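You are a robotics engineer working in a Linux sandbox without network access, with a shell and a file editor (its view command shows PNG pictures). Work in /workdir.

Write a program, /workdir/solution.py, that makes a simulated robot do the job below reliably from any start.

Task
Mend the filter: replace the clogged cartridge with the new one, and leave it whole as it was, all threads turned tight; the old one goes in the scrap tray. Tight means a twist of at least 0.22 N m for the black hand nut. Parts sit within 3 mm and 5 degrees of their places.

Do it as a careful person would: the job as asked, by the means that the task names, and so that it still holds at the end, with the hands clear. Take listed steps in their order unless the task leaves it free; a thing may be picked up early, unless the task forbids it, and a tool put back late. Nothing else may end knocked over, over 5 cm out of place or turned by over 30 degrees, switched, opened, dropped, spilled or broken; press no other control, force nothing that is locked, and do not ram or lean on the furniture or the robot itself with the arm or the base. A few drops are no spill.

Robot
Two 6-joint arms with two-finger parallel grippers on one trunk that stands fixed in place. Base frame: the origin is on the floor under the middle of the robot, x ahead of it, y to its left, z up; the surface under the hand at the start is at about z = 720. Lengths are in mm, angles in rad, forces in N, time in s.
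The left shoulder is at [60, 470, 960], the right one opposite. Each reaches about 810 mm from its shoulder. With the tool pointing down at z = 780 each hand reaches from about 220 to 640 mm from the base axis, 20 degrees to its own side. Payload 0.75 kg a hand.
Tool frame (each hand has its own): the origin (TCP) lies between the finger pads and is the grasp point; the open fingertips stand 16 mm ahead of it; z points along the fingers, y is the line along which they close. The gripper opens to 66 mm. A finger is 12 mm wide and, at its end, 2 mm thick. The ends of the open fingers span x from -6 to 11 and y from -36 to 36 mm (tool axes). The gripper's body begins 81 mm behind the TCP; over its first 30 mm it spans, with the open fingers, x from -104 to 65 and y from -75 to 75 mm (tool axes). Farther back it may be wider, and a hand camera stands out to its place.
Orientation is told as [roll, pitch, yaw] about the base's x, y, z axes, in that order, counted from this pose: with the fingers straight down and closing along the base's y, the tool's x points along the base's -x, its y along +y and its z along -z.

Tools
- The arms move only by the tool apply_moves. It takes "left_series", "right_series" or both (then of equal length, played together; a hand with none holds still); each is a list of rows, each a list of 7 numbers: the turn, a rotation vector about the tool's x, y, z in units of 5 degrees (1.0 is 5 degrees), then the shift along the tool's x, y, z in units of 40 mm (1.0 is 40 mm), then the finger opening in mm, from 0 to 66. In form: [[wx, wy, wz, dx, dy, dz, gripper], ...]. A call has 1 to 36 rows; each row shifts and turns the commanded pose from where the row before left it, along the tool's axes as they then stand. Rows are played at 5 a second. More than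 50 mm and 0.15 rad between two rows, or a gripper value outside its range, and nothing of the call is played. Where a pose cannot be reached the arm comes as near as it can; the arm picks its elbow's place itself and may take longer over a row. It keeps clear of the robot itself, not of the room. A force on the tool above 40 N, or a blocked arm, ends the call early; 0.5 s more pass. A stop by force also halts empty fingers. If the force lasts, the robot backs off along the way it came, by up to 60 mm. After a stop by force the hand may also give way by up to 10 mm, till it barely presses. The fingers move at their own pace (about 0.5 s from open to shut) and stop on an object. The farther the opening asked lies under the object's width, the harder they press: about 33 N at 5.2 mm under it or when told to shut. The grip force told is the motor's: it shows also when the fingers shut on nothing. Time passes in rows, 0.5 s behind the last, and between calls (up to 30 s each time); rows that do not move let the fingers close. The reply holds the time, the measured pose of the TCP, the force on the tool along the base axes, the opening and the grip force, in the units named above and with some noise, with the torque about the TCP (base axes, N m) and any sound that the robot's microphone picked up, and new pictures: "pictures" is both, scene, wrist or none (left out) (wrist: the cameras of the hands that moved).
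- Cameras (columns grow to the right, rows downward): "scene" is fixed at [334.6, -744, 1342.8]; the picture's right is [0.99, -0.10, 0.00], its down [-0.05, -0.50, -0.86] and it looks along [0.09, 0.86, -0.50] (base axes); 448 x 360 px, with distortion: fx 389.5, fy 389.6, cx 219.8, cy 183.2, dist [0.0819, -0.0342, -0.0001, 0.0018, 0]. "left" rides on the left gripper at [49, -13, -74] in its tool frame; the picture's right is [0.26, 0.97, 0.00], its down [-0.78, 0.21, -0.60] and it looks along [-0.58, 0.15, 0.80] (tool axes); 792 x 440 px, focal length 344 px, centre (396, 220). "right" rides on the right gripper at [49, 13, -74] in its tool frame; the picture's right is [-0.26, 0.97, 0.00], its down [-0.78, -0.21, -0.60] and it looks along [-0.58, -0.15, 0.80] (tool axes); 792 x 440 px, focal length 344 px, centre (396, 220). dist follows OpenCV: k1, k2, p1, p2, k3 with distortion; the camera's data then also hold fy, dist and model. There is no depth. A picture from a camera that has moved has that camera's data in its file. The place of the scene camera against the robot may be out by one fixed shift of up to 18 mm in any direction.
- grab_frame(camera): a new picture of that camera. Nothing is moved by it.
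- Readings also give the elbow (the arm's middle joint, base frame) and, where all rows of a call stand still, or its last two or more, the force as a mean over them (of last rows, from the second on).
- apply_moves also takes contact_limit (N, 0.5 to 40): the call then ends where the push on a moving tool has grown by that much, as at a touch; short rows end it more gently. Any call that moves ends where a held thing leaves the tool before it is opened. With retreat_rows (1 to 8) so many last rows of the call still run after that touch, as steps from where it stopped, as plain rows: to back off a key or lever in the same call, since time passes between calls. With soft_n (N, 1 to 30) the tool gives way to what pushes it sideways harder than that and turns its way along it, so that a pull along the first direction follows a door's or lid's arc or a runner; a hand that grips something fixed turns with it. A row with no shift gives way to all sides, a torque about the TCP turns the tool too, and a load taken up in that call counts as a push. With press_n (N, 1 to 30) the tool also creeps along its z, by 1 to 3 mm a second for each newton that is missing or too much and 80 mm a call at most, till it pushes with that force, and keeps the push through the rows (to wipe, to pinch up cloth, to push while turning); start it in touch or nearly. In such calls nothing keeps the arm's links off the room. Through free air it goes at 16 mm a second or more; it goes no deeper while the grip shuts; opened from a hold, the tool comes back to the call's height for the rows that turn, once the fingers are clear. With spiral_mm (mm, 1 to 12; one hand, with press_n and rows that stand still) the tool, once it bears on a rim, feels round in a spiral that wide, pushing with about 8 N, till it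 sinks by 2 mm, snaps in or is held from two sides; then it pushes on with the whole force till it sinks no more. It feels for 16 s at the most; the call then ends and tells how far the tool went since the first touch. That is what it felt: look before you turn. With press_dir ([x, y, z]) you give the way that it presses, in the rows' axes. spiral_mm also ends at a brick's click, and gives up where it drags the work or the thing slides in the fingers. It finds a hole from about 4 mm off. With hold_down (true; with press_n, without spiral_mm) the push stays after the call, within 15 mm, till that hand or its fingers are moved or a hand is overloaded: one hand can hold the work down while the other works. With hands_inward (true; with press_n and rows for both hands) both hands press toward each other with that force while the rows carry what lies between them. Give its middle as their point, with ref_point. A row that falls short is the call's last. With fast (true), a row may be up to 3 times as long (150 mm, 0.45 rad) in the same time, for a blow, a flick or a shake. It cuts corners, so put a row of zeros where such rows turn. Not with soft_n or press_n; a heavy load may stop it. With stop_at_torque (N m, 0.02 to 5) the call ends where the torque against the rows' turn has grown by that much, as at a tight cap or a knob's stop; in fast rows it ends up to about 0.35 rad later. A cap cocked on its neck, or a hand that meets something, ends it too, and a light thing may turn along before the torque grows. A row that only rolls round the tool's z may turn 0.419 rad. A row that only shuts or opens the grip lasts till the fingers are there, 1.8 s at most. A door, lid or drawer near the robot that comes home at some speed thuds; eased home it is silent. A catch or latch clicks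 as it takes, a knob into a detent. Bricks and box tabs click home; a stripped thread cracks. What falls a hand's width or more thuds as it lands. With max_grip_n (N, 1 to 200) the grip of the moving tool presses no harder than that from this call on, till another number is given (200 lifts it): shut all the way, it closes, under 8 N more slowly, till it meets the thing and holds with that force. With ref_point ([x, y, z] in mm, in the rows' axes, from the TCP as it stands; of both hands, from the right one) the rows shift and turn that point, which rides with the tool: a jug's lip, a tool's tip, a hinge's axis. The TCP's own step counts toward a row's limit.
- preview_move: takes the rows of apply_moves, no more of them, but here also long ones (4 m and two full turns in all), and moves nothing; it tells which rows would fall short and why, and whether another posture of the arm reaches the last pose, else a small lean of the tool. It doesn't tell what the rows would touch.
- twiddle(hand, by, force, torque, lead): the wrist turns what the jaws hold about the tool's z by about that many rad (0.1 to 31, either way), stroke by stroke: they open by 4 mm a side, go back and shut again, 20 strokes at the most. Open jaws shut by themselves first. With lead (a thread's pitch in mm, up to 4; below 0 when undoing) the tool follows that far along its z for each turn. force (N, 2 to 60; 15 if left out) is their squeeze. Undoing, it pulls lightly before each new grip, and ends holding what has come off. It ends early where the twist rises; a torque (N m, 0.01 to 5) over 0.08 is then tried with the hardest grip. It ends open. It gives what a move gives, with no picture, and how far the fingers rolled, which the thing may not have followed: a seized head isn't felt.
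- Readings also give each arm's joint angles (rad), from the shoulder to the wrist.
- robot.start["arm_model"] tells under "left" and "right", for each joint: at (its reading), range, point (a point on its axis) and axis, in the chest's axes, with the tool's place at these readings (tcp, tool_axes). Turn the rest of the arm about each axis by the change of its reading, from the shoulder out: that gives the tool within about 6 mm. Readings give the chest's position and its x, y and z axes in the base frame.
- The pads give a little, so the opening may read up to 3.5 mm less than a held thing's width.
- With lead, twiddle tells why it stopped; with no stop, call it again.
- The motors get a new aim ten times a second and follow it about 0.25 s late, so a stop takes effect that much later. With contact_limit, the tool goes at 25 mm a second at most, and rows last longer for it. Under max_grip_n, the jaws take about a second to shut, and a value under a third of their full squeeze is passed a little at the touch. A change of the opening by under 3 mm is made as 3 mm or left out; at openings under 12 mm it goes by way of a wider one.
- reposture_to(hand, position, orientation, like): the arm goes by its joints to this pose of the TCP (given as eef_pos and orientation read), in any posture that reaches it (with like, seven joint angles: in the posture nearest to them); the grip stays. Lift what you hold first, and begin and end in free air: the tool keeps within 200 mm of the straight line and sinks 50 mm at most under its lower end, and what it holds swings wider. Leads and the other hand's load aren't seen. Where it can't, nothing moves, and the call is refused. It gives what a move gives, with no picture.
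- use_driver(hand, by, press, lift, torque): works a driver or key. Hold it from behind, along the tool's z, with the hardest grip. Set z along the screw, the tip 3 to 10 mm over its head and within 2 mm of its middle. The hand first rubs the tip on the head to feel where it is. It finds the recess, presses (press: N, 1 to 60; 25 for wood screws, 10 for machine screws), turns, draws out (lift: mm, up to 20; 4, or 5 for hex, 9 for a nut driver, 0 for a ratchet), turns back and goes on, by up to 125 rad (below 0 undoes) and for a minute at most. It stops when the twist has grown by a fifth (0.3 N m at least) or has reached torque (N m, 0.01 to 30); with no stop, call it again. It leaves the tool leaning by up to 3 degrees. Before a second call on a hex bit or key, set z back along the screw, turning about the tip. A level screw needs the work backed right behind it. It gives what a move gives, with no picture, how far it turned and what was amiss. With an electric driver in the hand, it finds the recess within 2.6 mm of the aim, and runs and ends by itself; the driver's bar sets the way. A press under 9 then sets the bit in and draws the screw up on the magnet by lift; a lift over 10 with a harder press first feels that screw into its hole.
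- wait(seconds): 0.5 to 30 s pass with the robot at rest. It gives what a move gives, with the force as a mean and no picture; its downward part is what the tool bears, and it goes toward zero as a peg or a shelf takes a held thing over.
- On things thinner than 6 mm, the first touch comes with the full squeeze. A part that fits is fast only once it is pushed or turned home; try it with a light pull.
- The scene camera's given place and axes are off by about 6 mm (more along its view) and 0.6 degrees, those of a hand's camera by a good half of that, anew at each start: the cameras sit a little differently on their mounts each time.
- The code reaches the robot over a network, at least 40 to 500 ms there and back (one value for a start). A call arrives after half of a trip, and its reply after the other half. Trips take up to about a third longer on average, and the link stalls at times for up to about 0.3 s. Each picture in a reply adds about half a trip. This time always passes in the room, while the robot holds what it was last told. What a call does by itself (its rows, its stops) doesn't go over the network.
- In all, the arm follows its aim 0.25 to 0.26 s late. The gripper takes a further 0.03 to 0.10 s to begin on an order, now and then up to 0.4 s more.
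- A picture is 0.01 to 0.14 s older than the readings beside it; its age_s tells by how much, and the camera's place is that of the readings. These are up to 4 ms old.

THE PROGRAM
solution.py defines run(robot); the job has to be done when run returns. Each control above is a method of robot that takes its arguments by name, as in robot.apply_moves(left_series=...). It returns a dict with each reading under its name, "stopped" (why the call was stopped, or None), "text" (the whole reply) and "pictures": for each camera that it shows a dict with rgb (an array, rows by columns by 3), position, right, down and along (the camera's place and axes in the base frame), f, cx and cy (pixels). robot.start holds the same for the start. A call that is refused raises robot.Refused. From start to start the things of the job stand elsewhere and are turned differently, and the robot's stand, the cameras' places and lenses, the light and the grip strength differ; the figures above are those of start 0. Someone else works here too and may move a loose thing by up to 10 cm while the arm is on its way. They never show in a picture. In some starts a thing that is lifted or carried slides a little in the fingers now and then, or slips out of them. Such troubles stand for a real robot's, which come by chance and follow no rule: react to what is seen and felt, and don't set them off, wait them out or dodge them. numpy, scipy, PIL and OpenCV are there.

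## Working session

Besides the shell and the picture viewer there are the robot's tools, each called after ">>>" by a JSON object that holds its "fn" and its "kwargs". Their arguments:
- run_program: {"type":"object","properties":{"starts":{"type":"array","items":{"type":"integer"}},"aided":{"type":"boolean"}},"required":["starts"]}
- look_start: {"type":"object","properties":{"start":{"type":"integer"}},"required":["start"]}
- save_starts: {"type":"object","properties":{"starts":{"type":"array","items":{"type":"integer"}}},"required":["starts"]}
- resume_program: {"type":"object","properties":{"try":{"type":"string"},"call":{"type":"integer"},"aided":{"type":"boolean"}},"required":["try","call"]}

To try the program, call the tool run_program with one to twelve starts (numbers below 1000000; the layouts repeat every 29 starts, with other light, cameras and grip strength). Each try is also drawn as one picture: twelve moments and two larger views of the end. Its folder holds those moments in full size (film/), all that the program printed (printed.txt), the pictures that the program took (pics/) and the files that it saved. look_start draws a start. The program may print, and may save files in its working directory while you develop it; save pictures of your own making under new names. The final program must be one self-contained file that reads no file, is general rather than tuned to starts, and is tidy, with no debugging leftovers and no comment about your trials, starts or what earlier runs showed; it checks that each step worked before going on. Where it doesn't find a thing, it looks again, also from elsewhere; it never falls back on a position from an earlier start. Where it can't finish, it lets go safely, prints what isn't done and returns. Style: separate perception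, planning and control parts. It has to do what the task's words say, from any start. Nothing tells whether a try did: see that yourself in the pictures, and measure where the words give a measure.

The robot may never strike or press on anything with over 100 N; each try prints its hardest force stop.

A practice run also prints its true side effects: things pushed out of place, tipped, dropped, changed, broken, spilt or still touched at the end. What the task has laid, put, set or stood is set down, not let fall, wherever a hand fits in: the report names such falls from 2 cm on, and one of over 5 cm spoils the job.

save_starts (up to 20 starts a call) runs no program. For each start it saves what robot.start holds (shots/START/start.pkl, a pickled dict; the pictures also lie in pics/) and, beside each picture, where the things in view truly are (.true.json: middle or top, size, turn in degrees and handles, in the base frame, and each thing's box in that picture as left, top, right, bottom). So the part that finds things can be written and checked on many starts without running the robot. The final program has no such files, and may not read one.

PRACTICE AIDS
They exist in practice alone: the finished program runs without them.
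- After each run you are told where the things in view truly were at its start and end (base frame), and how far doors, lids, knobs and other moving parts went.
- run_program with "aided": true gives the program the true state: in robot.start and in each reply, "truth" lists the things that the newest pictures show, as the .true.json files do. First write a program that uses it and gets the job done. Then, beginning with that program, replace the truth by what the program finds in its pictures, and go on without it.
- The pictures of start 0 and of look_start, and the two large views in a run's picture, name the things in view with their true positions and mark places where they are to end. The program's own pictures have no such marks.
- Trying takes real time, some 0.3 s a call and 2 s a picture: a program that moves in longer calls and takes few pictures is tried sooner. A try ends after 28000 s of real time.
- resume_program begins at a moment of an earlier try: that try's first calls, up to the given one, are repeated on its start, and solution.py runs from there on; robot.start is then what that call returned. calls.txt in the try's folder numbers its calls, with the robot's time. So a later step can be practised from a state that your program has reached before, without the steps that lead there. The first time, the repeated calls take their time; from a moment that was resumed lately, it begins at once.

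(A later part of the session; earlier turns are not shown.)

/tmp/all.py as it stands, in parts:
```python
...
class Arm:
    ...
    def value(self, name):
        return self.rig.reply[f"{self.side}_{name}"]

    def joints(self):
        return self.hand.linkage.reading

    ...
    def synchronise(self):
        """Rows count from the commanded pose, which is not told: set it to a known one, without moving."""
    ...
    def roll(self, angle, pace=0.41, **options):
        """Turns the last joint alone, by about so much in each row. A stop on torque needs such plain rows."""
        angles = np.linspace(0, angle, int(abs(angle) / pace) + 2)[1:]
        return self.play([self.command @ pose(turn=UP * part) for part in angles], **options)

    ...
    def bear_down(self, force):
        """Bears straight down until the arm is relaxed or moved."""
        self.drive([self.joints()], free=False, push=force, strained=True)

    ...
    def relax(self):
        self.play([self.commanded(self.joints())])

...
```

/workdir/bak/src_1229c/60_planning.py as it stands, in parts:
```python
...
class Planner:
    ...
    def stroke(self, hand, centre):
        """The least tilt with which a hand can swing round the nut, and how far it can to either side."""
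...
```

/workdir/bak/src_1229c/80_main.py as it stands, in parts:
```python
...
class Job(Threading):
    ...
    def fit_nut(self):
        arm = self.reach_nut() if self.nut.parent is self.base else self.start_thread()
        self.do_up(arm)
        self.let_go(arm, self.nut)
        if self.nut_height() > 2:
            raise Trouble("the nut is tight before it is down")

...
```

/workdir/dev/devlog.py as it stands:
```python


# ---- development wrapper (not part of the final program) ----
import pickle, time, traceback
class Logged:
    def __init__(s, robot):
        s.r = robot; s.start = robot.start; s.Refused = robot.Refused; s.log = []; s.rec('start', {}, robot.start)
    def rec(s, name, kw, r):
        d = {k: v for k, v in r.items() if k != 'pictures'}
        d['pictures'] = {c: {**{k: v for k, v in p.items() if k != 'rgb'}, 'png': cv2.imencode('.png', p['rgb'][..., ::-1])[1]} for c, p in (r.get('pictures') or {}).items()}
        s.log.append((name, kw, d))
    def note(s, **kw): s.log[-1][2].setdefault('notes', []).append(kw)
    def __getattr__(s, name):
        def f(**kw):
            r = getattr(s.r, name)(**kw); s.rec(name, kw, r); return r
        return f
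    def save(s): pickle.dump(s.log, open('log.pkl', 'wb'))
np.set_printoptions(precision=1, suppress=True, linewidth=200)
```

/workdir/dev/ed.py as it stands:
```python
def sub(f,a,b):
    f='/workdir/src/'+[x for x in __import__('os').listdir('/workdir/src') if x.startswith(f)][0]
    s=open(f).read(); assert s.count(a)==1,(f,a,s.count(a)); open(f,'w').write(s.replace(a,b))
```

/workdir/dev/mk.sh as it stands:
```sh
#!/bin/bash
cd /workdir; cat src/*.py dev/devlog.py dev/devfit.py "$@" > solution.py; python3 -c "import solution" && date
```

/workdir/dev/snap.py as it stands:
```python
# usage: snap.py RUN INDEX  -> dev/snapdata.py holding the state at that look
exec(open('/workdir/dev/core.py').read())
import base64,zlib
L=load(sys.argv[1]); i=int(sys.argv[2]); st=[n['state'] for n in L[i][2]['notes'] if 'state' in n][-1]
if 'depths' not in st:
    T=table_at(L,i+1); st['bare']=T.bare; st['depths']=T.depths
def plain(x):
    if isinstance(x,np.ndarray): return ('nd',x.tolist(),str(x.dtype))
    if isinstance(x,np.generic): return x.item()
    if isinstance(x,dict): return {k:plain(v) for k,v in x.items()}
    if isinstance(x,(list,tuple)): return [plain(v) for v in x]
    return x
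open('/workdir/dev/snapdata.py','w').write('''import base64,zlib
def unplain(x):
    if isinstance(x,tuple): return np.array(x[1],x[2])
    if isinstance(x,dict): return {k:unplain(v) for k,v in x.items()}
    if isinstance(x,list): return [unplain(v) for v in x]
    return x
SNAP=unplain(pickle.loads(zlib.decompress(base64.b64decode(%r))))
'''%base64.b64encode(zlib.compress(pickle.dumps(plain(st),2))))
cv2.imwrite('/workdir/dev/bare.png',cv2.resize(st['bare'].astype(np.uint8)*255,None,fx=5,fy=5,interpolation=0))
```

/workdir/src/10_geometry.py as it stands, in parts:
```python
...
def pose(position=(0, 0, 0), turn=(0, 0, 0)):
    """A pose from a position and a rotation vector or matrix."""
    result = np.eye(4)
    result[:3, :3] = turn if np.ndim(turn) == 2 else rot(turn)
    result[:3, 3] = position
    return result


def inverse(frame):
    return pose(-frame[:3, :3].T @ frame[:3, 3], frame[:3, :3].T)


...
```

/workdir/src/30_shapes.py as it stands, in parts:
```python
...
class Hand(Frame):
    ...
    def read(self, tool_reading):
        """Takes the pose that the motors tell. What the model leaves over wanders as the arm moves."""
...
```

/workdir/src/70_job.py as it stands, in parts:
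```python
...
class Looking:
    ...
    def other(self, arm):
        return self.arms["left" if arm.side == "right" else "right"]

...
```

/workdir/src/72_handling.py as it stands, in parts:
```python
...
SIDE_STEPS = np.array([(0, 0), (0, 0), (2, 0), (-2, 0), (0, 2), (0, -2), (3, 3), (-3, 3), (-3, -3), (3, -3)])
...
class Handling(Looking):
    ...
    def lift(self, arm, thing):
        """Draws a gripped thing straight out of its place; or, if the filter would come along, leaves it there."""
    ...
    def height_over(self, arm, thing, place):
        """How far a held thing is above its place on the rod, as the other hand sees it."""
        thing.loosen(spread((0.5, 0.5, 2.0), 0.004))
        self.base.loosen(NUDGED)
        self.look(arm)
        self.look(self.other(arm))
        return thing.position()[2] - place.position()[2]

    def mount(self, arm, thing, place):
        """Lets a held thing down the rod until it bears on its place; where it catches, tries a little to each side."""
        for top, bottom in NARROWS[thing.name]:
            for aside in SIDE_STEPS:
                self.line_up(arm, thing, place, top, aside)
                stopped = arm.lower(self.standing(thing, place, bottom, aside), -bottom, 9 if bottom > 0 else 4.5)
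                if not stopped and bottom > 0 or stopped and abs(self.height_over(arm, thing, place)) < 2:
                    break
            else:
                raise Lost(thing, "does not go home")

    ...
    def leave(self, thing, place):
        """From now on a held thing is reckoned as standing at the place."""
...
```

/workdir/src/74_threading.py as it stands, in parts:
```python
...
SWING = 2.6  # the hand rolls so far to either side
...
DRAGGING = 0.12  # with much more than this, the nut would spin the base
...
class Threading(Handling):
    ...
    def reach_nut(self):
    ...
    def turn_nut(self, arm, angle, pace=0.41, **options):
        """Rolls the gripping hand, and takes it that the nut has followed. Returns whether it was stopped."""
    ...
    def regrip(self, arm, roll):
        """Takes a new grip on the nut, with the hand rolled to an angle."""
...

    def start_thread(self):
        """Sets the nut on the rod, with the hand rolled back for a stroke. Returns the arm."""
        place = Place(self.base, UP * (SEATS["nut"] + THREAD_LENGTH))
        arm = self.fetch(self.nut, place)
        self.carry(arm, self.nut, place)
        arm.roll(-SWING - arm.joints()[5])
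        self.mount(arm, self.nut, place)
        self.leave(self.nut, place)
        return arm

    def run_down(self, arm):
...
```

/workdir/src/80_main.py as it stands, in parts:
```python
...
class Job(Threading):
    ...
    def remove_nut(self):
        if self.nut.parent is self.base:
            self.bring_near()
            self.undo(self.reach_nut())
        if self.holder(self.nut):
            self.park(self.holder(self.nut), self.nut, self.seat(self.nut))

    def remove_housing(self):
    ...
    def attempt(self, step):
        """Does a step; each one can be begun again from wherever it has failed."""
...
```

```bash
cd /workdir && export OMP_NUM_THREADS=1 && python3 - <<'E'
exec(open('/workdir/dev/ed.py').read())
sub('72','''    def mount(self, arm, thing, place):
        """Lets a held thing down the rod until it bears on its place; where it catches, tries a little to each side."""
''','''    def mount(self, arm, thing, place, proof=lambda: True):
        """Lets a held thing down the rod until it bears on its place; where it catches, tries a little to each side.

        The thing has to show at the right height, and to stand any further proof.
        """
''')
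sub('72','''                if not stopped and bottom > 0 or stopped and abs(self.height_over(arm, thing, place)) < 2:
''','''                if not stopped and bottom > 0 or stopped and abs(self.height_over(arm, thing, place)) < 2 and proof():
''')
sub('74','''    def start_thread(self):
        """Sets the nut on the rod, with the hand rolled back for a stroke. Returns the arm."""
''','''    def first_stroke(self, arm, place):
        """Turns the held nut on the end of the rod. Returns whether the thread has taken it; if not, it stays held.

        The thread draws the nut down; where that does not show, a light pull tells.
        """
        held = self.nut.local
        self.leave(self.nut, place)
        arm.bear_down(7)
        height = arm.value("eef_pos")[2]
        self.turn_nut(arm, 2 * SWING, stop_at_torque=DRAGGING)
        sunk = height - arm.value("eef_pos")[2]
        arm.relax()
        if 0.6 < sunk < 4.5:
            return True
        self.nut.local = inverse(self.base.pose()) @ arm.hand.pose() @ held
        if not self.lift(arm, self.nut):
            return True
        arm.synchronise()
        arm.roll(-SWING - arm.joints()[5])
        return False

    def start_thread(self):
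        """Sets the nut on the rod and turns it until it is fast there. Returns the arm."""
''')
sub('74','''        self.mount(arm, self.nut, place)
        self.leave(self.nut, place)
        return arm
''','''        self.mount(arm, self.nut, place, lambda: self.first_stroke(arm, place))
        return arm
''')
sub('80','''        if self.nut.parent is self.base:
            arm = self.reach_nut()
            self.regrip(arm, -SWING)
        else:
            arm = self.start_thread()
''','''        arm = self.reach_nut() if self.nut.parent is self.base else self.start_thread()
        self.regrip(arm, -SWING)
''')
E
cat src/*.py | awk 'length>120{print FNR": "$0}'; grep -l "nut has slipped" runs/*/trace.txt runs/*/printed.txt 2>/dev/null | cut -d/ -f2 | sort -u | tr '\n' ' '; echo; grep -L "DROP" $(grep -l "nut has slipped" runs/*/trace.txt) ; grep -n -E "> (take nut|carry . *nut|carry .* nut|mount .* nut|start_thread)" runs/049_start4019/trace.txt runs/048_start2004/trace.txt | cut -c1-100; sed -n 1,60p dev/devfit.py | head -70
```

```text
032_start1025 034_start10 041_start3006 041_start3010 
runs/032_start1025/trace.txt
runs/034_start10/trace.txt
runs/049_start4019/trace.txt:34:#125 t244 > carry right nut 
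runs/049_start4019/trace.txt:131:#298 t520 > start_thread 
runs/049_start4019/trace.txt:132:#298 t520 > take nut 
runs/049_start4019/trace.txt:140:#310 t540 > carry right nut 
runs/049_start4019/trace.txt:143:#315 t552 > mount right nut 
runs/048_start2004/trace.txt:38:#143 t264 > carry right nut 
runs/048_start2004/trace.txt:161:#352 t592 > start_thread 
runs/048_start2004/trace.txt:162:#352 t592 > take nut 
runs/048_start2004/trace.txt:170:#368 t616 > carry right nut 
runs/048_start2004/trace.txt:173:#373 t629 > mount right nut 
runs/048_start2004/trace.txt:256:#490 t764 > start_thread 
runs/048_start2004/trace.txt:258:#490 t764 > carry right nut 
runs/048_start2004/trace.txt:265:#504 t792 > take nut 
runs/048_start2004/trace.txt:273:#514 t803 > carry right nut 
runs/048_start2004/trace.txt:276:#519 t815 > mount right nut 
np.set_printoptions(precision=1, suppress=True, linewidth=200)
_run0=Fit.run; FITS=[]
def _run(s,*a,**k):
    r=_run0(s,*a,**k)
    if r is not None and not (r and isinstance(s.things[0],Hand)): FITS.append('%s%s %d %.2f %.1f'%(s.things[0].name[:4].strip(),'' if r else ' NO',s.count,s.support,s.surprise))
    return r
Fit.run=_run
def snapshot(J):
    S=J.scene
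    return dict(cov=S.belief.covariance.copy(),frames=[(S.belief.frames.index(f.parent) if f.parent else None,f.local) for f in S.belief.frames],known=[t.known for t in S.things.values()],
        readings=[h.linkage.reading for h in S.hands.values()],gaps=[h.gap for h in S.hands.values()],bare=S.table.bare.copy(),depths=S.table.depths.copy(),disturbed=[t.disturbed for t in S.things.values()],wood=dict(S.wood),
        arms=[{k:np.copy(v) if isinstance(v,np.ndarray) else v for k,v in vars(a).items() if k not in('rig','hand')} for a in J.arms.values()])
def restore(J,st):
    S=J.scene; F=S.belief.frames; S.belief.covariance=st['cov'].astype(float)
    for f,(p,l) in zip(F,st['frames']): f.parent=None if p is None else F[p]; f.local=l
    for t,k in zip(S.things.values(),st['known']): t.known=k
    for h,r,g in zip(S.hands.values(),st['readings'],st['gaps']): h.linkage.reading=r; h.gap=g
    S.table.bare=st['bare']; S.table.depths=st['depths']; [setattr(t,'disturbed',k) for t,k in zip(S.things.values(),st.get('disturbed',[0]*6))]; S.wood=st['wood']
    for a,v in zip(J.arms.values(),st['arms']): vars(a).update(v)
_look0=Looking.look
def _look(s,arm,*a,**k):
    FITS.clear(); r=_look0(s,arm,*a,**k); rb=s.rig.robot
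    print('#%d'%(len(rb.log)-1),arm.side[0],' | '.join(FITS[:9]),*['  [%s %s lean %.1f]'%(t.name[:4],t.position()-s.base.position(),np.degrees(lean(t.pose()))) for t in s.scene.things.values() if isinstance(t.parent,Hand)])
    if VERBOSE: truth(s.rig,VERBOSE)
    rb.note(state=snapshot(s))
    return r
Looking.look=_look
VERBOSE=[]
def traced(cls,*names):
    for n in names:
        def wrap(f,n=n):
            def g(s,*a,**k):
                rig=s.rig; tag=' '.join(str(getattr(x,'name',getattr(x,'side',''))) if not isinstance(x,(int,float)) else '%.2f'%x for x in a)
                if cls is not Arm: print('#%d t%.0f > %s %s'%(len(rig.robot.log)-1,rig.reply['clock'],n,tag))
                r=f(s,*a,**k)
                if cls is Arm: state(s,'%s %s -> %s'%(n,tag,str(r)[:60]))
                elif isinstance(r,(bool,float,np.bool_)): print('    < %s %s'%(n,r))
                return r
            return g
        if hasattr(cls,n): setattr(cls,n,wrap(getattr(cls,n)))
def show(S,names):
    for n in names:
        t=S.things[n]; print('   ',n,t.position(),'yaw %.1f'%np.degrees(np.arctan2(t.pose()[1,0],t.pose()[0,0])))
def truth(rig,names):
    d=rig.robot.log[-1][2]; ts=d.get('truth',[]); b=[t for t in ts if 'base' in t['name']]; o=np.zeros(3)
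    if b: y=np.radians(b[0]['yaw']); o=np.array(b[0]['centre'])-rot(UP*y)@[43.3,9,77]
    print('      T',*['%s %s y%s t%s |'%(t['name'][:9],np.array(t['centre'])-(o if 'base' not in t['name'] else 0),t['yaw'],t.get('tilt')) for t in ts if 'centre' in t and any(n in t['name'] for n in names)])
def state(arm,tag=''):
    print('#%d'%(len(arm.rig.robot.log)-1),tag,arm.hand.position(),'Fz',arm.value('ft_force')[2],'Tz',arm.value('wrist_torque')[2],'gap',arm.hand.gap,'q5 %.3f'%arm.hand.linkage.reading[5],(arm.rig.reply['stopped'] or '')[:120])
```

```bash
cd /workdir && export OMP_NUM_THREADS=1 && grep -B6 -A6 "nut has slipped" runs/032_start1025/trace.txt | cut -c1-120 | head -16; grep -B5 -A5 "nut has slipped" runs/034_start10/trace.txt | cut -c1-120 | head -14; sed -n 138,143p runs/049_start4019/trace.txt | cut -c1-90; sed -n 308,316p runs/049_start4019/calls.txt
cat > dev/exp.py <<'E'
def resumed(J):
    J.first_turn=J.base.pose()[:3,:3]
    SIDE_STEPS[0]=(4,1); SIDE_STEPS[1]=(-1,-4); SIDE_STEPS[2]=(0,0); SIDE_STEPS[3]=(0,0)
    ho=J.height_over; fs=J.first_stroke; n=[0]
    def tr():
        r=J.rig.robot.grab_frame(camera=J.other(ARM[0]).side); T={t['name']:t for t in r['truth']}; n=T['black hand nut']; h=T['clear filter housing']; b=T['water filter base']
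        return 'off %s z %s t%s base %s y%s t%s'%((np.array(n['centre'])-h['centre'])[:2].tolist(),n['foot_top_z'][0],n['tilt'],b['centre'],b['yaw'],b['tilt'])
    ARM=[None]
    def h2(*a): r=ho(*a); print('The height %.1f'%r); return 0.
    J.height_over=h2
    def f2(arm,place):
        ARM[0]=arm; n[0]+=1; print('The before',tr()); v=arm.value; zs=[]
        def val(name):
            r=v(name)
            if name=='eef_pos' and sys._getframe(1).f_code.co_name=='first_stroke': zs.append(r[2]); return [0,0,0]
            return r
        arm.value=val
        try: r=fs(arm,place)
        finally: del arm.value
        print('The stroke sunk %.1f'%(zs[0]-zs[1]),r,tr()); return r
    J.first_stroke=f2
    import sys
    try:
        for st in (J.fit_nut,J.put_back,J.clear_hands): J.attempt(st); print('The step',st.__name__)
    except Trouble as e: print('Not',e)
E
python3 dev/snap.py 049_start4019 310 && dev/mk.sh dev/snapdata.py dev/full.py dev/exp.py
```

```text
#98 l base 421 0.78 0.6
#103 l base 425 0.78 0.6
#108 l base 447 0.80 1.3
#111 t204 > lift left nut
#113 r base 171 0.93 0.7 | new 108 0.92 0.6 | tray 34 0.87 0.2   [nut [ -0.3   0.2 158.2] lean 0.4]
The drop nut rod+ 26 #115
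Trouble: the nut has slipped out of the fingers
#116 t211 > recover 
#124 l base 210 0.77 0.5 | new 62 0.84 0.1 | tray 34 0.78 0.2 | nut 78 0.78 0.9
#124 t226 > approach left nut 
#127 l base 400 0.87 0.9 | new 87 0.82 0.5 | tray 98 0.81 0.8
#129 l base 448 0.87 1.1 | new 104 0.83 0.3 | tray 88 0.65 0.6 | tray NO 88 0.67 0.2
    < approach True
#305 l base NO 41 0.40 0.4 | base 26 0.98 1.8 | nut 100 0.85 0.8 | tray 153 0.79 0.9
#307 l nut 131 0.64 0.3 | nut NO 132 0.63 0.0 | tray NO 66 0.33 0.3 | tray NO 65 0.52 0.5
    < approach True
#310 t610 > lift left nut
The drop nut table+ 43 #312
Trouble: the nut has slipped out of the fingers
#313 t615 > recover 
#320 l base 29 0.80 0.7 | tray 116 0.84 0.4 | nut 32 0.81 0.3 | nut NO 36 0.25 0.0
#320 t626 > start_thread 
#320 t626 > take nut 
#320 t626 > approach left nut 
#310 r nut 105 0.65 0.7 | nut NO 107 0.64 0.3 | nut NO 107 0.61 1.8 | nut NO 101 0.43 4.0 
    < lift True
#310 t540 > carry right nut 
#312 r base 279 0.88 0.6 | nut 104 0.79 0.7   [nut [ -1.6   0.3 170. ] lean 0.1]
#314 l base 55 0.84 0.2   [nut [ -0.9   0.7 170.1] lean 0.1]
#315 t552 > mount right nut 
308 537.8 s apply_moves
309 539.5 s apply_moves
310 539.6 s grab_frame
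311 545.5 s apply_moves
312 545.6 s grab_frame
313 549.5 s apply_moves
314 549.5 s grab_frame
315 551.8 s apply_moves
316 553.1 s apply_moves
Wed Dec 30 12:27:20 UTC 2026
```

```bash
cd /workdir; ls src; wc -l src/*.py; cat dev/exp.py; diff -r src bak/src_1230e
```

```text
10_geometry.py
20_estimation.py
30_shapes.py
40_perception.py
50_control.py
60_planning.py
70_job.py
72_handling.py
74_threading.py
80_main.py
   135 src/10_geometry.py
   106 src/20_estimation.py
   194 src/30_shapes.py
   495 src/40_perception.py
   211 src/50_control.py
   417 src/60_planning.py
   115 src/70_job.py
   275 src/72_handling.py
   191 src/74_threading.py
   111 src/80_main.py
  2250 total
def resumed(J):
    J.first_turn=J.base.pose()[:3,:3]
    SIDE_STEPS[0]=(4,1); SIDE_STEPS[1]=(-1,-4); SIDE_STEPS[2]=(0,0); SIDE_STEPS[3]=(0,0)
    ho=J.height_over; fs=J.first_stroke; n=[0]
    def tr():
        r=J.rig.robot.grab_frame(camera=J.other(ARM[0]).side); T={t['name']:t for t in r['truth']}; n=T['black hand nut']; h=T['clear filter housing']; b=T['water filter base']
        return 'off %s z %s t%s base %s y%s t%s'%((np.array(n['centre'])-h['centre'])[:2].tolist(),n['foot_top_z'][0],n['tilt'],b['centre'],b['yaw'],b['tilt'])
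    ARM=[None]
    def h2(*a): r=ho(*a); print('The height %.1f'%r); return 0.
    J.height_over=h2
    def f2(arm,place):
        ARM[0]=arm; n[0]+=1; print('The before',tr()); v=arm.value; zs=[]
        def val(name):
            r=v(name)
            if name=='eef_pos' and sys._getframe(1).f_code.co_name=='first_stroke': zs.append(r[2]); return [0,0,0]
            return r
        arm.value=val
        try: r=fs(arm,place)
        finally: del arm.value
        print('The stroke sunk %.1f'%(zs[0]-zs[1]),r,tr()); return r
    J.first_stroke=f2
    import sys
    try:
        for st in (J.fit_nut,J.put_back,J.clear_hands): J.attempt(st); print('The step',st.__name__)
    except Trouble as e: print('Not',e)
diff -r src/72_handling.py bak/src_1230e/72_handling.py
192,196c192,193
<     def mount(self, arm, thing, place, proof=lambda: True):
<         """Lets a held thing down the rod until it bears on its place; where it catches, tries a little to each side.
< 
<         The thing has to show at the right height, and to stand any further proof.
<         """
---
>     def mount(self, arm, thing, place):
>         """Lets a held thing down the rod until it bears on its place; where it catches, tries a little to each side."""
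201c198
<                 if not stopped and bottom > 0 or stopped and abs(self.height_over(arm, thing, place)) < 2 and proof():
---
>                 if not stopped and bottom > 0 or stopped and abs(self.height_over(arm, thing, place)) < 2:
diff -r src/74_threading.py bak/src_1230e/74_threading.py
121,141d120
<     def first_stroke(self, arm, place):
<         """Turns the held nut on the end of the rod. Returns whether the thread has taken it; if not, it stays held.
< 
<         The thread draws the nut down; where that does not show, a light pull tells.
<         """
<         held = self.nut.local
<         self.leave(self.nut, place)
<         arm.bear_down(7)
<         height = arm.value("eef_pos")[2]
<         self.turn_nut(arm, 2 * SWING, stop_at_torque=DRAGGING)
<         sunk = height - arm.value("eef_pos")[2]
<         arm.relax()
<         if 0.6 < sunk < 4.5:
<             return True
<         self.nut.local = inverse(self.base.pose()) @ arm.hand.pose() @ held
<         if not self.lift(arm, self.nut):
<             return True
<         arm.synchronise()
<         arm.roll(-SWING - arm.joints()[5])
<         return False
< 
143c122
<         """Sets the nut on the rod and turns it until it is fast there. Returns the arm."""
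---
>         """Sets the nut on the rod, with the hand rolled back for a stroke. Returns the arm."""
148c127,128
<         self.mount(arm, self.nut, place, lambda: self.first_stroke(arm, place))
---
>         self.mount(arm, self.nut, place)
>         self.leave(self.nut, place)
diff -r src/80_main.py bak/src_1230e/80_main.py
40,41c40,44
<         arm = self.reach_nut() if self.nut.parent is self.base else self.start_thread()
<         self.regrip(arm, -SWING)
---
>         if self.nut.parent is self.base:
>             arm = self.reach_nut()
>             self.regrip(arm, -SWING)
>         else:
>             arm = self.start_thread()
```

>>> {"fn": "resume_program", "kwargs": {"try": "049_start4019", "call": 309, "aided": true}}

```text
start 4019: the program crashed; ended at 748 s after 137 calls; force stops 0; side effects: none; picture: runs/058_start4019/film.png
truly, at the start (base frame, mm): water filter base middle [401.0, -185.0, 797.0], turned -116.0 degrees; new cartridge middle [536.0, -413.0, 770.0], turned 149.0 degrees; clear filter housing middle [412.0, -143.0, 805.0], turned -116.0 degrees; black hand nut middle [412.0, -143.0, 877.0], turned -116.0 degrees; clogged cartridge middle [412.0, -143.0, 804.0], turned -116.0 degrees; filter scrap top [510.0, 140.0, 724.0], turned -87.0 degrees; scrap tray middle [510.0, 140.0, 737.0], turned -87.0 degrees
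truly, at the end (base frame, mm): water filter base middle [399.0, -183.0, 797.0], turned -116.0 degrees; new cartridge middle [410.0, -140.0, 804.0], turned -177.0 degrees; clear filter housing middle [410.0, -141.0, 805.0], turned -120.0 degrees; black hand nut middle [410.0, -141.0, 877.0], turned 45.0 degrees; clogged cartridge middle [512.0, 140.0, 774.0], turned -167.0 degrees; filter scrap top [510.0, 140.0, 724.0], turned -87.0 degrees; scrap tray middle [510.0, 140.0, 737.0], turned -87.0 degrees
settles [8 2 0 1] calls 138 t 748.4
Traceback (most recent call last):
  File "solution.py", line 2353, in run
    robot.save(); open('trace.txt','w').write(out.getvalue())
    ~~~~~~~~~~^^
  File "solution.py", line 2267, in save
    def save(s): pickle.dump(s.log, open('log.pkl', 'wb'))
                 ~~~~~~~~~~~^^^^^^^^^^^^^^^^^^^^^^^^^^^^^^
AttributeError: Can't get local object 'resumed.<locals>.f2.<locals>.val'
```

```bash
cd /workdir; cat src/74_threading.py src/80_main.py
```

```text
# ======================================================================================
# The job, part 3: undoing the nut and doing it up
# ======================================================================================

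LEAD = THREAD_PITCH / (2 * np.pi)
SWING = 2.6  # the hand rolls so far to either side
TIGHT = 0.42  # N m at the wrist: 0.22 are asked for, and the wrist's friction and noise take up to 0.1
TIGHT_ENOUGH = 0.33  # where the twist gets no higher, because the pads or the base slip
LOOSE = 0.2  # a nut that runs freely stays under this
DRAGGING = 0.12  # with much more than this, the nut would spin the base
SEAT_STIFFNESS = 1.3  # N m for each rad, once the nut bears on the housing


class Threading(Handling):
    """The upright hand turns the nut with its last joint; positive angles do it up."""

    def nut_height(self):
        return self.nut.local[2, 3] - SEATS["nut"]

    def bring_near(self):
        """Moves the filter closer if it stands too far off for an upright hand to turn the nut."""
        for _ in range(4):
            if min(range_to(hand, self.base.position()) for hand in self.scene.hands.values()) < TURNING_RANGE:
                return
            self.shift_filter(self.planner.shifts_into_range)
        raise Trouble("the filter cannot be brought within reach")

    def put_back(self):
        """Moves the filter back to where it stood, if it has been brought closer or has wandered."""
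        for _ in range(3):
            if np.linalg.norm(self.shifted) > 15:
                self.shift_filter(lambda: [-self.shifted])

    def stroke_pose(self, hand, roll=0.0):
        centre = self.nut.position() + UP * GRIP_HEIGHT["nut"]
        return tool_pose(centre, heading_to(hand, centre), roll=roll)

    def stroke_angle(self, arm):
        across = self.stroke_pose(arm.hand)[:3, :3].T @ arm.hand.pose()[:3, 0]
        return np.arctan2(across[1], across[0])

    def reach_nut(self):
        def choose():
            hand = self.nearest(self.nut.position())[0].hand
            return (hand, self.stroke_pose(hand)) if reachable(hand, self.stroke_pose(hand)) else None

        arm, _ = self.reach(self.nut, choose)
        self.watch(arm, self.base.position() + UP * 110)
        return arm

    def turn_nut(self, arm, angle, pace=0.41, **options):
        """Rolls the gripping hand, and takes it that the nut has followed. Returns whether it was stopped."""
        start = arm.joints()[5]
        stopped = arm.roll(angle, pace, **options)
        turned, height = arm.joints()[5] - start, self.nut_height()
        drop = np.clip(turned * LEAD, min(0.0, height - THREAD_LENGTH), max(0.0, height))
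        self.nut.local = pose(UP * -drop) @ self.nut.local @ pose(turn=UP * -turned)
        self.nut.loosen(spread((0.1, 0.1, 0.05 + 0.04 * abs(turned)), (0, 0, 0.03)))
        self.base.loosen(NUDGED * min(1.0, abs(turned)))
        return bool(stopped)

    def regrip(self, arm, roll):
        """Takes a new grip on the nut, with the hand rolled to an angle."""
        arm.fingers(52)
        if not arm.command_known:
            arm.synchronise()
        arm.roll(roll - self.stroke_angle(arm))
        foot = self.base.position()
        if self.nut not in self.look(arm):
            raise Lost(self.base, "is not seen")
        self.shifted += self.base.position() - foot
        arm.settle(self.stroke_pose(arm.hand, self.stroke_angle(arm)), 1.0, 2.0)
        self.grip(arm, self.nut)

    def break_loose(self, arm):
        """Starts the nut, bearing down so that the base does not spin instead; if it does, it is turned back."""
        for push in (12, 22):
            self.regrip(arm, SWING)
            arm.bear_down(push)
            self.turn_nut(arm, -0.45, 0.08)
            loose = abs(arm.twist()) < LOOSE
            if not loose:
                self.turn_nut(arm, 0.45, 0.08)
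            arm.relax()
            if loose:
                return
        raise Trouble("the nut does not come loose")

    def nut_is_up(self):
        return self.nut_height() > THREAD_LENGTH - 1.5

    def undo(self, arm):
        """Turns the nut off its thread and lifts it. A nut that seems merely to rest on the rod is tried first."""
        if self.nut_is_up():
            self.regrip(arm, 0.0)
            if self.lift(arm, self.nut):
                return
        elif self.nut_height() < 2.5:
            self.break_loose(arm)
        left = (THREAD_LENGTH - self.nut_height()) / LEAD + SWING
        for _ in range(16):
            # An odd stroke comes first, so that the nut leaves the thread in the middle of a whole one.
            stroke = left % (2 * SWING) if left > 2 * SWING and left % (2 * SWING) > 0.5 else 2 * SWING
            self.regrip(arm, stroke - SWING)
            start = arm.joints()[5]
            if left > stroke + SWING:
                arm.bear_down(7)
            stuck = self.turn_nut(arm, -stroke, stop_at_torque=DRAGGING)
            left -= start - arm.joints()[5]
            arm.relax()
            if left < 0.6 or stuck and self.nut_is_up():
                self.look(self.other(arm))
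                if self.lift(arm, self.nut):
                    return
            if stuck:
                self.break_loose(arm)
        raise Trouble("the nut does not come off")

    def first_stroke(self, arm, place):
        """Turns the held nut on the end of the rod. Returns whether the thread has taken it; if not, it stays held.

        The thread draws the nut down; where that does not show, a light pull tells.
        """
        held = self.nut.local
        self.leave(self.nut, place)
        arm.bear_down(7)
        height = arm.value("eef_pos")[2]
        self.turn_nut(arm, 2 * SWING, stop_at_torque=DRAGGING)
        sunk = height - arm.value("eef_pos")[2]
        arm.relax()
        if 0.6 < sunk < 4.5:
            return True
        self.nut.local = inverse(self.base.pose()) @ arm.hand.pose() @ held
        if not self.lift(arm, self.nut):
            return True
        arm.synchronise()
        arm.roll(-SWING - arm.joints()[5])
        return False

    def start_thread(self):
        """Sets the nut on the rod and turns it until it is fast there. Returns the arm."""
        place = Place(self.base, UP * (SEATS["nut"] + THREAD_LENGTH))
        arm = self.fetch(self.nut, place)
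        self.carry(arm, self.nut, place)
        arm.roll(-SWING - arm.joints()[5])
        self.mount(arm, self.nut, place, lambda: self.first_stroke(arm, place))
        return arm

    def run_down(self, arm):
        """Turns the gripped nut, stroke by stroke, until it meets resistance. False if it never does."""
        for _ in range(12):
            arm.bear_down(7)
            pace = 0.41 if self.nut_height() > 2 else 0.2
            met = self.turn_nut(arm, 2 * SWING, pace, stop_at_torque=DRAGGING) or arm.twist() > LOOSE
            arm.relax()
            self.regrip(arm, -SWING)
            if met:
                return True
        return False

    def tighten(self, arm):
        """Winds the gripped nut on in short steps until it is tight. False if it turns on freely."""
        arm.bear_down(12)
        start, step, twists, tight = arm.joints()[5], 0.07, [0.0], False
        while not tight and arm.joints()[5] - start < 1.0:
            self.turn_nut(arm, step, 0.08)
            twists.append(arm.twist())
            tight = twists[-1] >= TIGHT or min(twists[-3:]) >= TIGHT_ENOUGH
            step = np.clip((TIGHT + 0.06 - twists[-1]) / SEAT_STIFFNESS, 0.06, 0.2)
        arm.relax()
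        return tight

    def turn_back(self, arm):
        """Undoing can walk the loose base round; the tight nut, still gripped, turns it back."""
        angle = rotvec(self.base.pose()[:3, :3] @ self.first_turn.T)[2]
        if 0.25 < angle < 2.5:
            arm.roll(angle, 0.08)
            self.base.local = self.base.local @ pose(turn=UP * -angle)
            self.base.loosen(spread((3, 3, 0), (0, 0, 0.1)))

    def do_up(self, arm):
        """Runs the gripped nut down and tightens it. False if it does not go down or stays loose."""
        for _ in range(3):
            if not self.run_down(arm):
                return False
            if self.tighten(arm):
                return self.nut_height() < 2.5
            self.regrip(arm, -SWING)
        return False


# ======================================================================================
# The job, part 4: the steps in their order, and what to do when one fails
# ======================================================================================

class Job(Threading):
    def seat(self, thing):
        return Place(self.base, UP * SEATS[thing.name])

    def bring(self, thing, place):
        if thing.parent is not place.support or thing.position()[2] - place.position()[2] > 3:
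            self.put(self.fetch(thing, place), thing, place)

    def remove_nut(self):
        if self.nut.parent is self.base:
            self.bring_near()
            self.undo(self.reach_nut())
        if self.holder(self.nut):
            self.park(self.holder(self.nut), self.nut, self.seat(self.nut))

    def remove_housing(self):
        if self.housing.parent:
            self.park(self.holder(self.housing) or self.take(self.housing), self.housing, self.seat(self.housing))

    def scrap_old(self):
        off_middle = np.hypot(*(self.old.middle() - self.tray.position())[:2])
        if self.holder(self.old) or off_middle > 50:
            self.bring(self.old, Place(self.tray, UP * TRAY_FLOOR))

    def fit_new(self):
        self.bring(self.new, self.seat(self.new))

    def fit_housing(self):
        self.bring(self.housing, self.seat(self.housing))

    def fit_nut(self):
        if not self.holder(self.nut):
            self.bring_near()
        arm = self.reach_nut() if self.nut.parent is self.base else self.start_thread()
        self.regrip(arm, -SWING)
        if not self.do_up(arm):
            self.undo(arm)
            raise Trouble("the nut does not go down on its thread")
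        self.turn_back(arm)
        self.let_go(arm, self.nut)

    def clear_hands(self):
        for arm in self.arms.values():
            self.rest(arm)

    def recover(self, trouble):
        """Gets the hands clear and finds again what is lost."""
        for arm in self.arms.values():
            self.withdraw(arm)
        if isinstance(trouble, Lost) and self.holder(trouble.thing):
            self.lay_down(self.holder(trouble.thing), trouble.thing)
        elif isinstance(trouble, Lost):
            self.scene.forget(trouble.thing)
        self.find([thing for thing in self.needed if not thing.known and thing.parent is None])

    def attempt(self, step):
        """Does a step; each one can be begun again from wherever it has failed."""
        trouble = None
        for _ in range(8):
            try:
                if trouble:
                    self.recover(trouble)
                return step()
            except (Trouble, self.rig.robot.Refused) as error:
                print(f"Trouble: {error}")
                trouble = error
            if isinstance(trouble, Missing):
                break
        raise trouble

    def give_up(self):
        """Stands what is held on the table, or else lays it there, lets go and gets the hands clear."""
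        for put_down, arm in product((self.park, self.lay_down), self.arms.values()):
            try:
                self.withdraw(arm)
                if self.scene.load(arm.hand):
                    put_down(arm, self.scene.load(arm.hand))
                self.rest(arm)
            except (Trouble, self.rig.robot.Refused) as error:
                print(f"Trouble in getting the {arm.side} hand clear: {error}")

    def mend(self):
        steps = [("set the cameras up", self.calibrate), ("find the parts", self.survey),
                 ("take the nut off", self.remove_nut),
                 ("take the housing off", self.remove_housing), ("put the old cartridge in the tray", self.scrap_old),
                 ("put the new cartridge in", self.fit_new), ("put the housing on", self.fit_housing),
                 ("do the nut up tight", self.fit_nut), ("put the filter back in its place", self.put_back),
                 ("get the hands clear", self.clear_hands)]
        undone = []
        for index, (name, step) in enumerate(steps):
            try:
                self.attempt(step)
            except (Trouble, self.rig.robot.Refused):
                self.give_up()
                if step != self.scrap_old or self.old.parent not in (None, self.tray):
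                    undone += [later for later, _ in steps[index:]]
                    break
                undone.append(name)  # the old cartridge is off the rod, so the filter can still be made whole
            if step == self.scrap_old:
                self.needed = [self.base, self.housing, self.nut, self.new]
        print("Not done: " + "; ".join(undone) + "." if undone else "The filter is mended.")


def run(robot):
    Job(robot).mend()
```

```bash
cd /workdir; ls runs/058_start4019; cat runs/058_start4019/printed.txt | head -40; cat dev/full.py; cat runs/058_start4019/calls.txt | cut -c1-170 | sed -n 305,460p
```

```text
calls.txt
film
film.png
log.pkl
pics
printed.txt
solution.py
settles [8 2 0 1] calls 138 t 748.4
Traceback (most recent call last):
  File "solution.py", line 2353, in run
    robot.save(); open('trace.txt','w').write(out.getvalue())
    ~~~~~~~~~~^^
  File "solution.py", line 2267, in save
    def save(s): pickle.dump(s.log, open('log.pkl', 'wb'))
                 ~~~~~~~~~~~^^^^^^^^^^^^^^^^^^^^^^^^^^^^^^
AttributeError: Can't get local object 'resumed.<locals>.f2.<locals>.val'
traced(Handling,'approach','lift','take','carry','line_up','mount','set_down','let_go','park','height_over','shift_filter')
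traced(Threading,'undo','break_loose','start_thread','run_down','tighten','do_up')
traced(Job,'recover','give_up')
traced(Arm,'lower','haul')
_tw=Arm.twist
def _twist(s):
    r=_tw(s)
    if abs(r)>.12: state(s,'twist %.2f'%r)
    return r
Arm.twist=_twist
_st=Arm.settle
def _settle(s,tool,*a,**k):
    n=len(s.rig.robot.log); r=_st(s,tool,*a,**k); n=len(s.rig.robot.log)-n
    SET.append(n)
    if not r: print('   settle failed',n,s.error(tool))
    return r
Arm.settle=_settle; SET=[]
def run(robot):
    import io, contextlib
    robot=Logged(robot); out=io.StringIO()
    try:
        with contextlib.redirect_stdout(out):
            J=Job(robot)
            if 'SNAP' in globals(): restore(J,SNAP); resumed(J)
            else: J.mend()
        print('settles',np.bincount(SET),'calls',len(robot.log),'t',J.rig.reply['clock'])
    except Exception: traceback.print_exc()
    finally:
        robot.save(); open('trace.txt','w').write(out.getvalue())
        print(*[l[:170] if l[0]!='#' and l[0]!=' ' else ' '.join(l.split()[:3])[:18] for l in out.getvalue().split('\n') if (l[:3] in('Tro','Not','The') or ' twist ' in l) and not ('slipped' in l and 'NAME' in globals())],sep=' | '); print('AT',[t.split()[0] for t in TROUBLES])
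TROUBLES=[]
_rec=Job.recover
def _recover(s,t):
    TROUBLES.append('#%d %s'%(len(s.rig.robot.log)-1,str(t)[:60])); return _rec(s,t)
Job.recover=_recover
305 533.5 s apply_moves
306 535.3 s apply_moves
307 536.6 s apply_moves
308 537.8 s apply_moves
309 539.5 s apply_moves
310 544.6 s apply_moves
311 544.7 s grab_frame
312 548.5 s apply_moves
313 548.6 s grab_frame
314 550.9 s apply_moves
315 552.3 s apply_moves
316 552.3 s grab_frame
317 552.9 s grab_frame
318 554.5 s apply_moves
319 555.8 s apply_moves
320 557.2 s apply_moves
321 558.5 s apply_moves
322 560.4 s apply_moves
323 562.1 s apply_moves
324 562.2 s grab_frame
325 562.6 s grab_frame
326 562.9 s grab_frame
327 564.5 s apply_moves
328 567.6 s apply_moves
329 568.5 s apply_moves
330 570.5 s apply_moves
331 570.5 s grab_frame
332 573.0 s apply_moves
333 573.0 s grab_frame
334 574.7 s apply_moves
335 574.8 s grab_frame
336 576.0 s reposture_to
337 579.2 s apply_moves
338 579.2 s grab_frame
339 580.7 s apply_moves
340 580.7 s grab_frame
341 581.3 s grab_frame
342 582.9 s apply_moves
343 584.2 s apply_moves
344 586.2 s apply_moves
345 588.1 s apply_moves
346 588.1 s grab_frame
347 588.7 s grab_frame
348 589.1 s grab_frame
349 590.7 s apply_moves
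350 594.5 s apply_moves
351 595.2 s apply_moves
352 597.1 s apply_moves
353 597.2 s grab_frame
354 599.4 s apply_moves
355 599.5 s grab_frame
356 601.6 s apply_moves
357 601.7 s grab_frame
358 602.9 s reposture_to
359 606.0 s apply_moves
360 606.1 s grab_frame
361 607.5 s apply_moves
362 607.6 s grab_frame
363 608.2 s grab_frame
364 609.9 s apply_moves
365 611.2 s apply_moves
366 612.6 s apply_moves
367 614.1 s apply_moves
368 615.4 s apply_moves
369 616.8 s apply_moves
370 618.2 s apply_moves
371 619.9 s apply_moves
372 620.0 s grab_frame
373 620.5 s grab_frame
374 620.8 s grab_frame
375 622.4 s apply_moves
376 625.6 s apply_moves
377 626.3 s apply_moves
378 628.1 s apply_moves
379 628.1 s grab_frame
380 630.2 s apply_moves
381 630.2 s grab_frame
382 631.7 s apply_moves
383 634.8 s apply_moves
384 634.9 s grab_frame
385 636.9 s apply_moves
386 638.6 s apply_moves
387 640.1 s apply_moves
388 644.5 s apply_moves
389 645.2 s apply_moves
390 647.2 s apply_moves
391 650.4 s apply_moves
392 650.5 s grab_frame
393 652.3 s apply_moves
394 653.5 s apply_moves
395 655.0 s apply_moves
396 658.6 s apply_moves
397 659.3 s apply_moves
398 660.9 s apply_moves
399 664.1 s apply_moves
400 664.1 s grab_frame
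401 666.3 s apply_moves
402 667.9 s apply_moves
403 671.0 s apply_moves
404 671.9 s apply_moves
405 673.5 s apply_moves
406 676.6 s apply_moves
407 676.7 s grab_frame
408 678.9 s apply_moves
409 680.4 s apply_moves
410 685.2 s apply_moves
411 685.9 s apply_moves
412 687.1 s apply_moves
413 690.4 s apply_moves
414 690.4 s grab_frame
415 692.1 s apply_moves
416 693.6 s apply_moves
417 697.2 s apply_moves
418 698.0 s apply_moves
419 699.5 s apply_moves
420 702.7 s apply_moves
421 702.8 s grab_frame
422 704.6 s apply_moves
423 706.1 s apply_moves
424 712.9 s apply_moves
425 713.6 s apply_moves
426 715.2 s apply_moves
427 718.4 s apply_moves
428 718.4 s grab_frame
429 720.1 s apply_moves
430 721.7 s apply_moves
431 725.4 s apply_moves
432 726.2 s apply_moves
433 727.3 s apply_moves
434 728.1 s reposture_to
435 729.5 s apply_moves
436 729.5 s grab_frame
437 731.6 s apply_moves
438 733.1 s apply_moves
439 733.9 s apply_moves
440 734.6 s apply_moves
441 735.4 s apply_moves
442 737.0 s apply_moves
443 738.9 s apply_moves
444 739.0 s grab_frame
445 742.8 s apply_moves
446 748.4 s apply_moves
```

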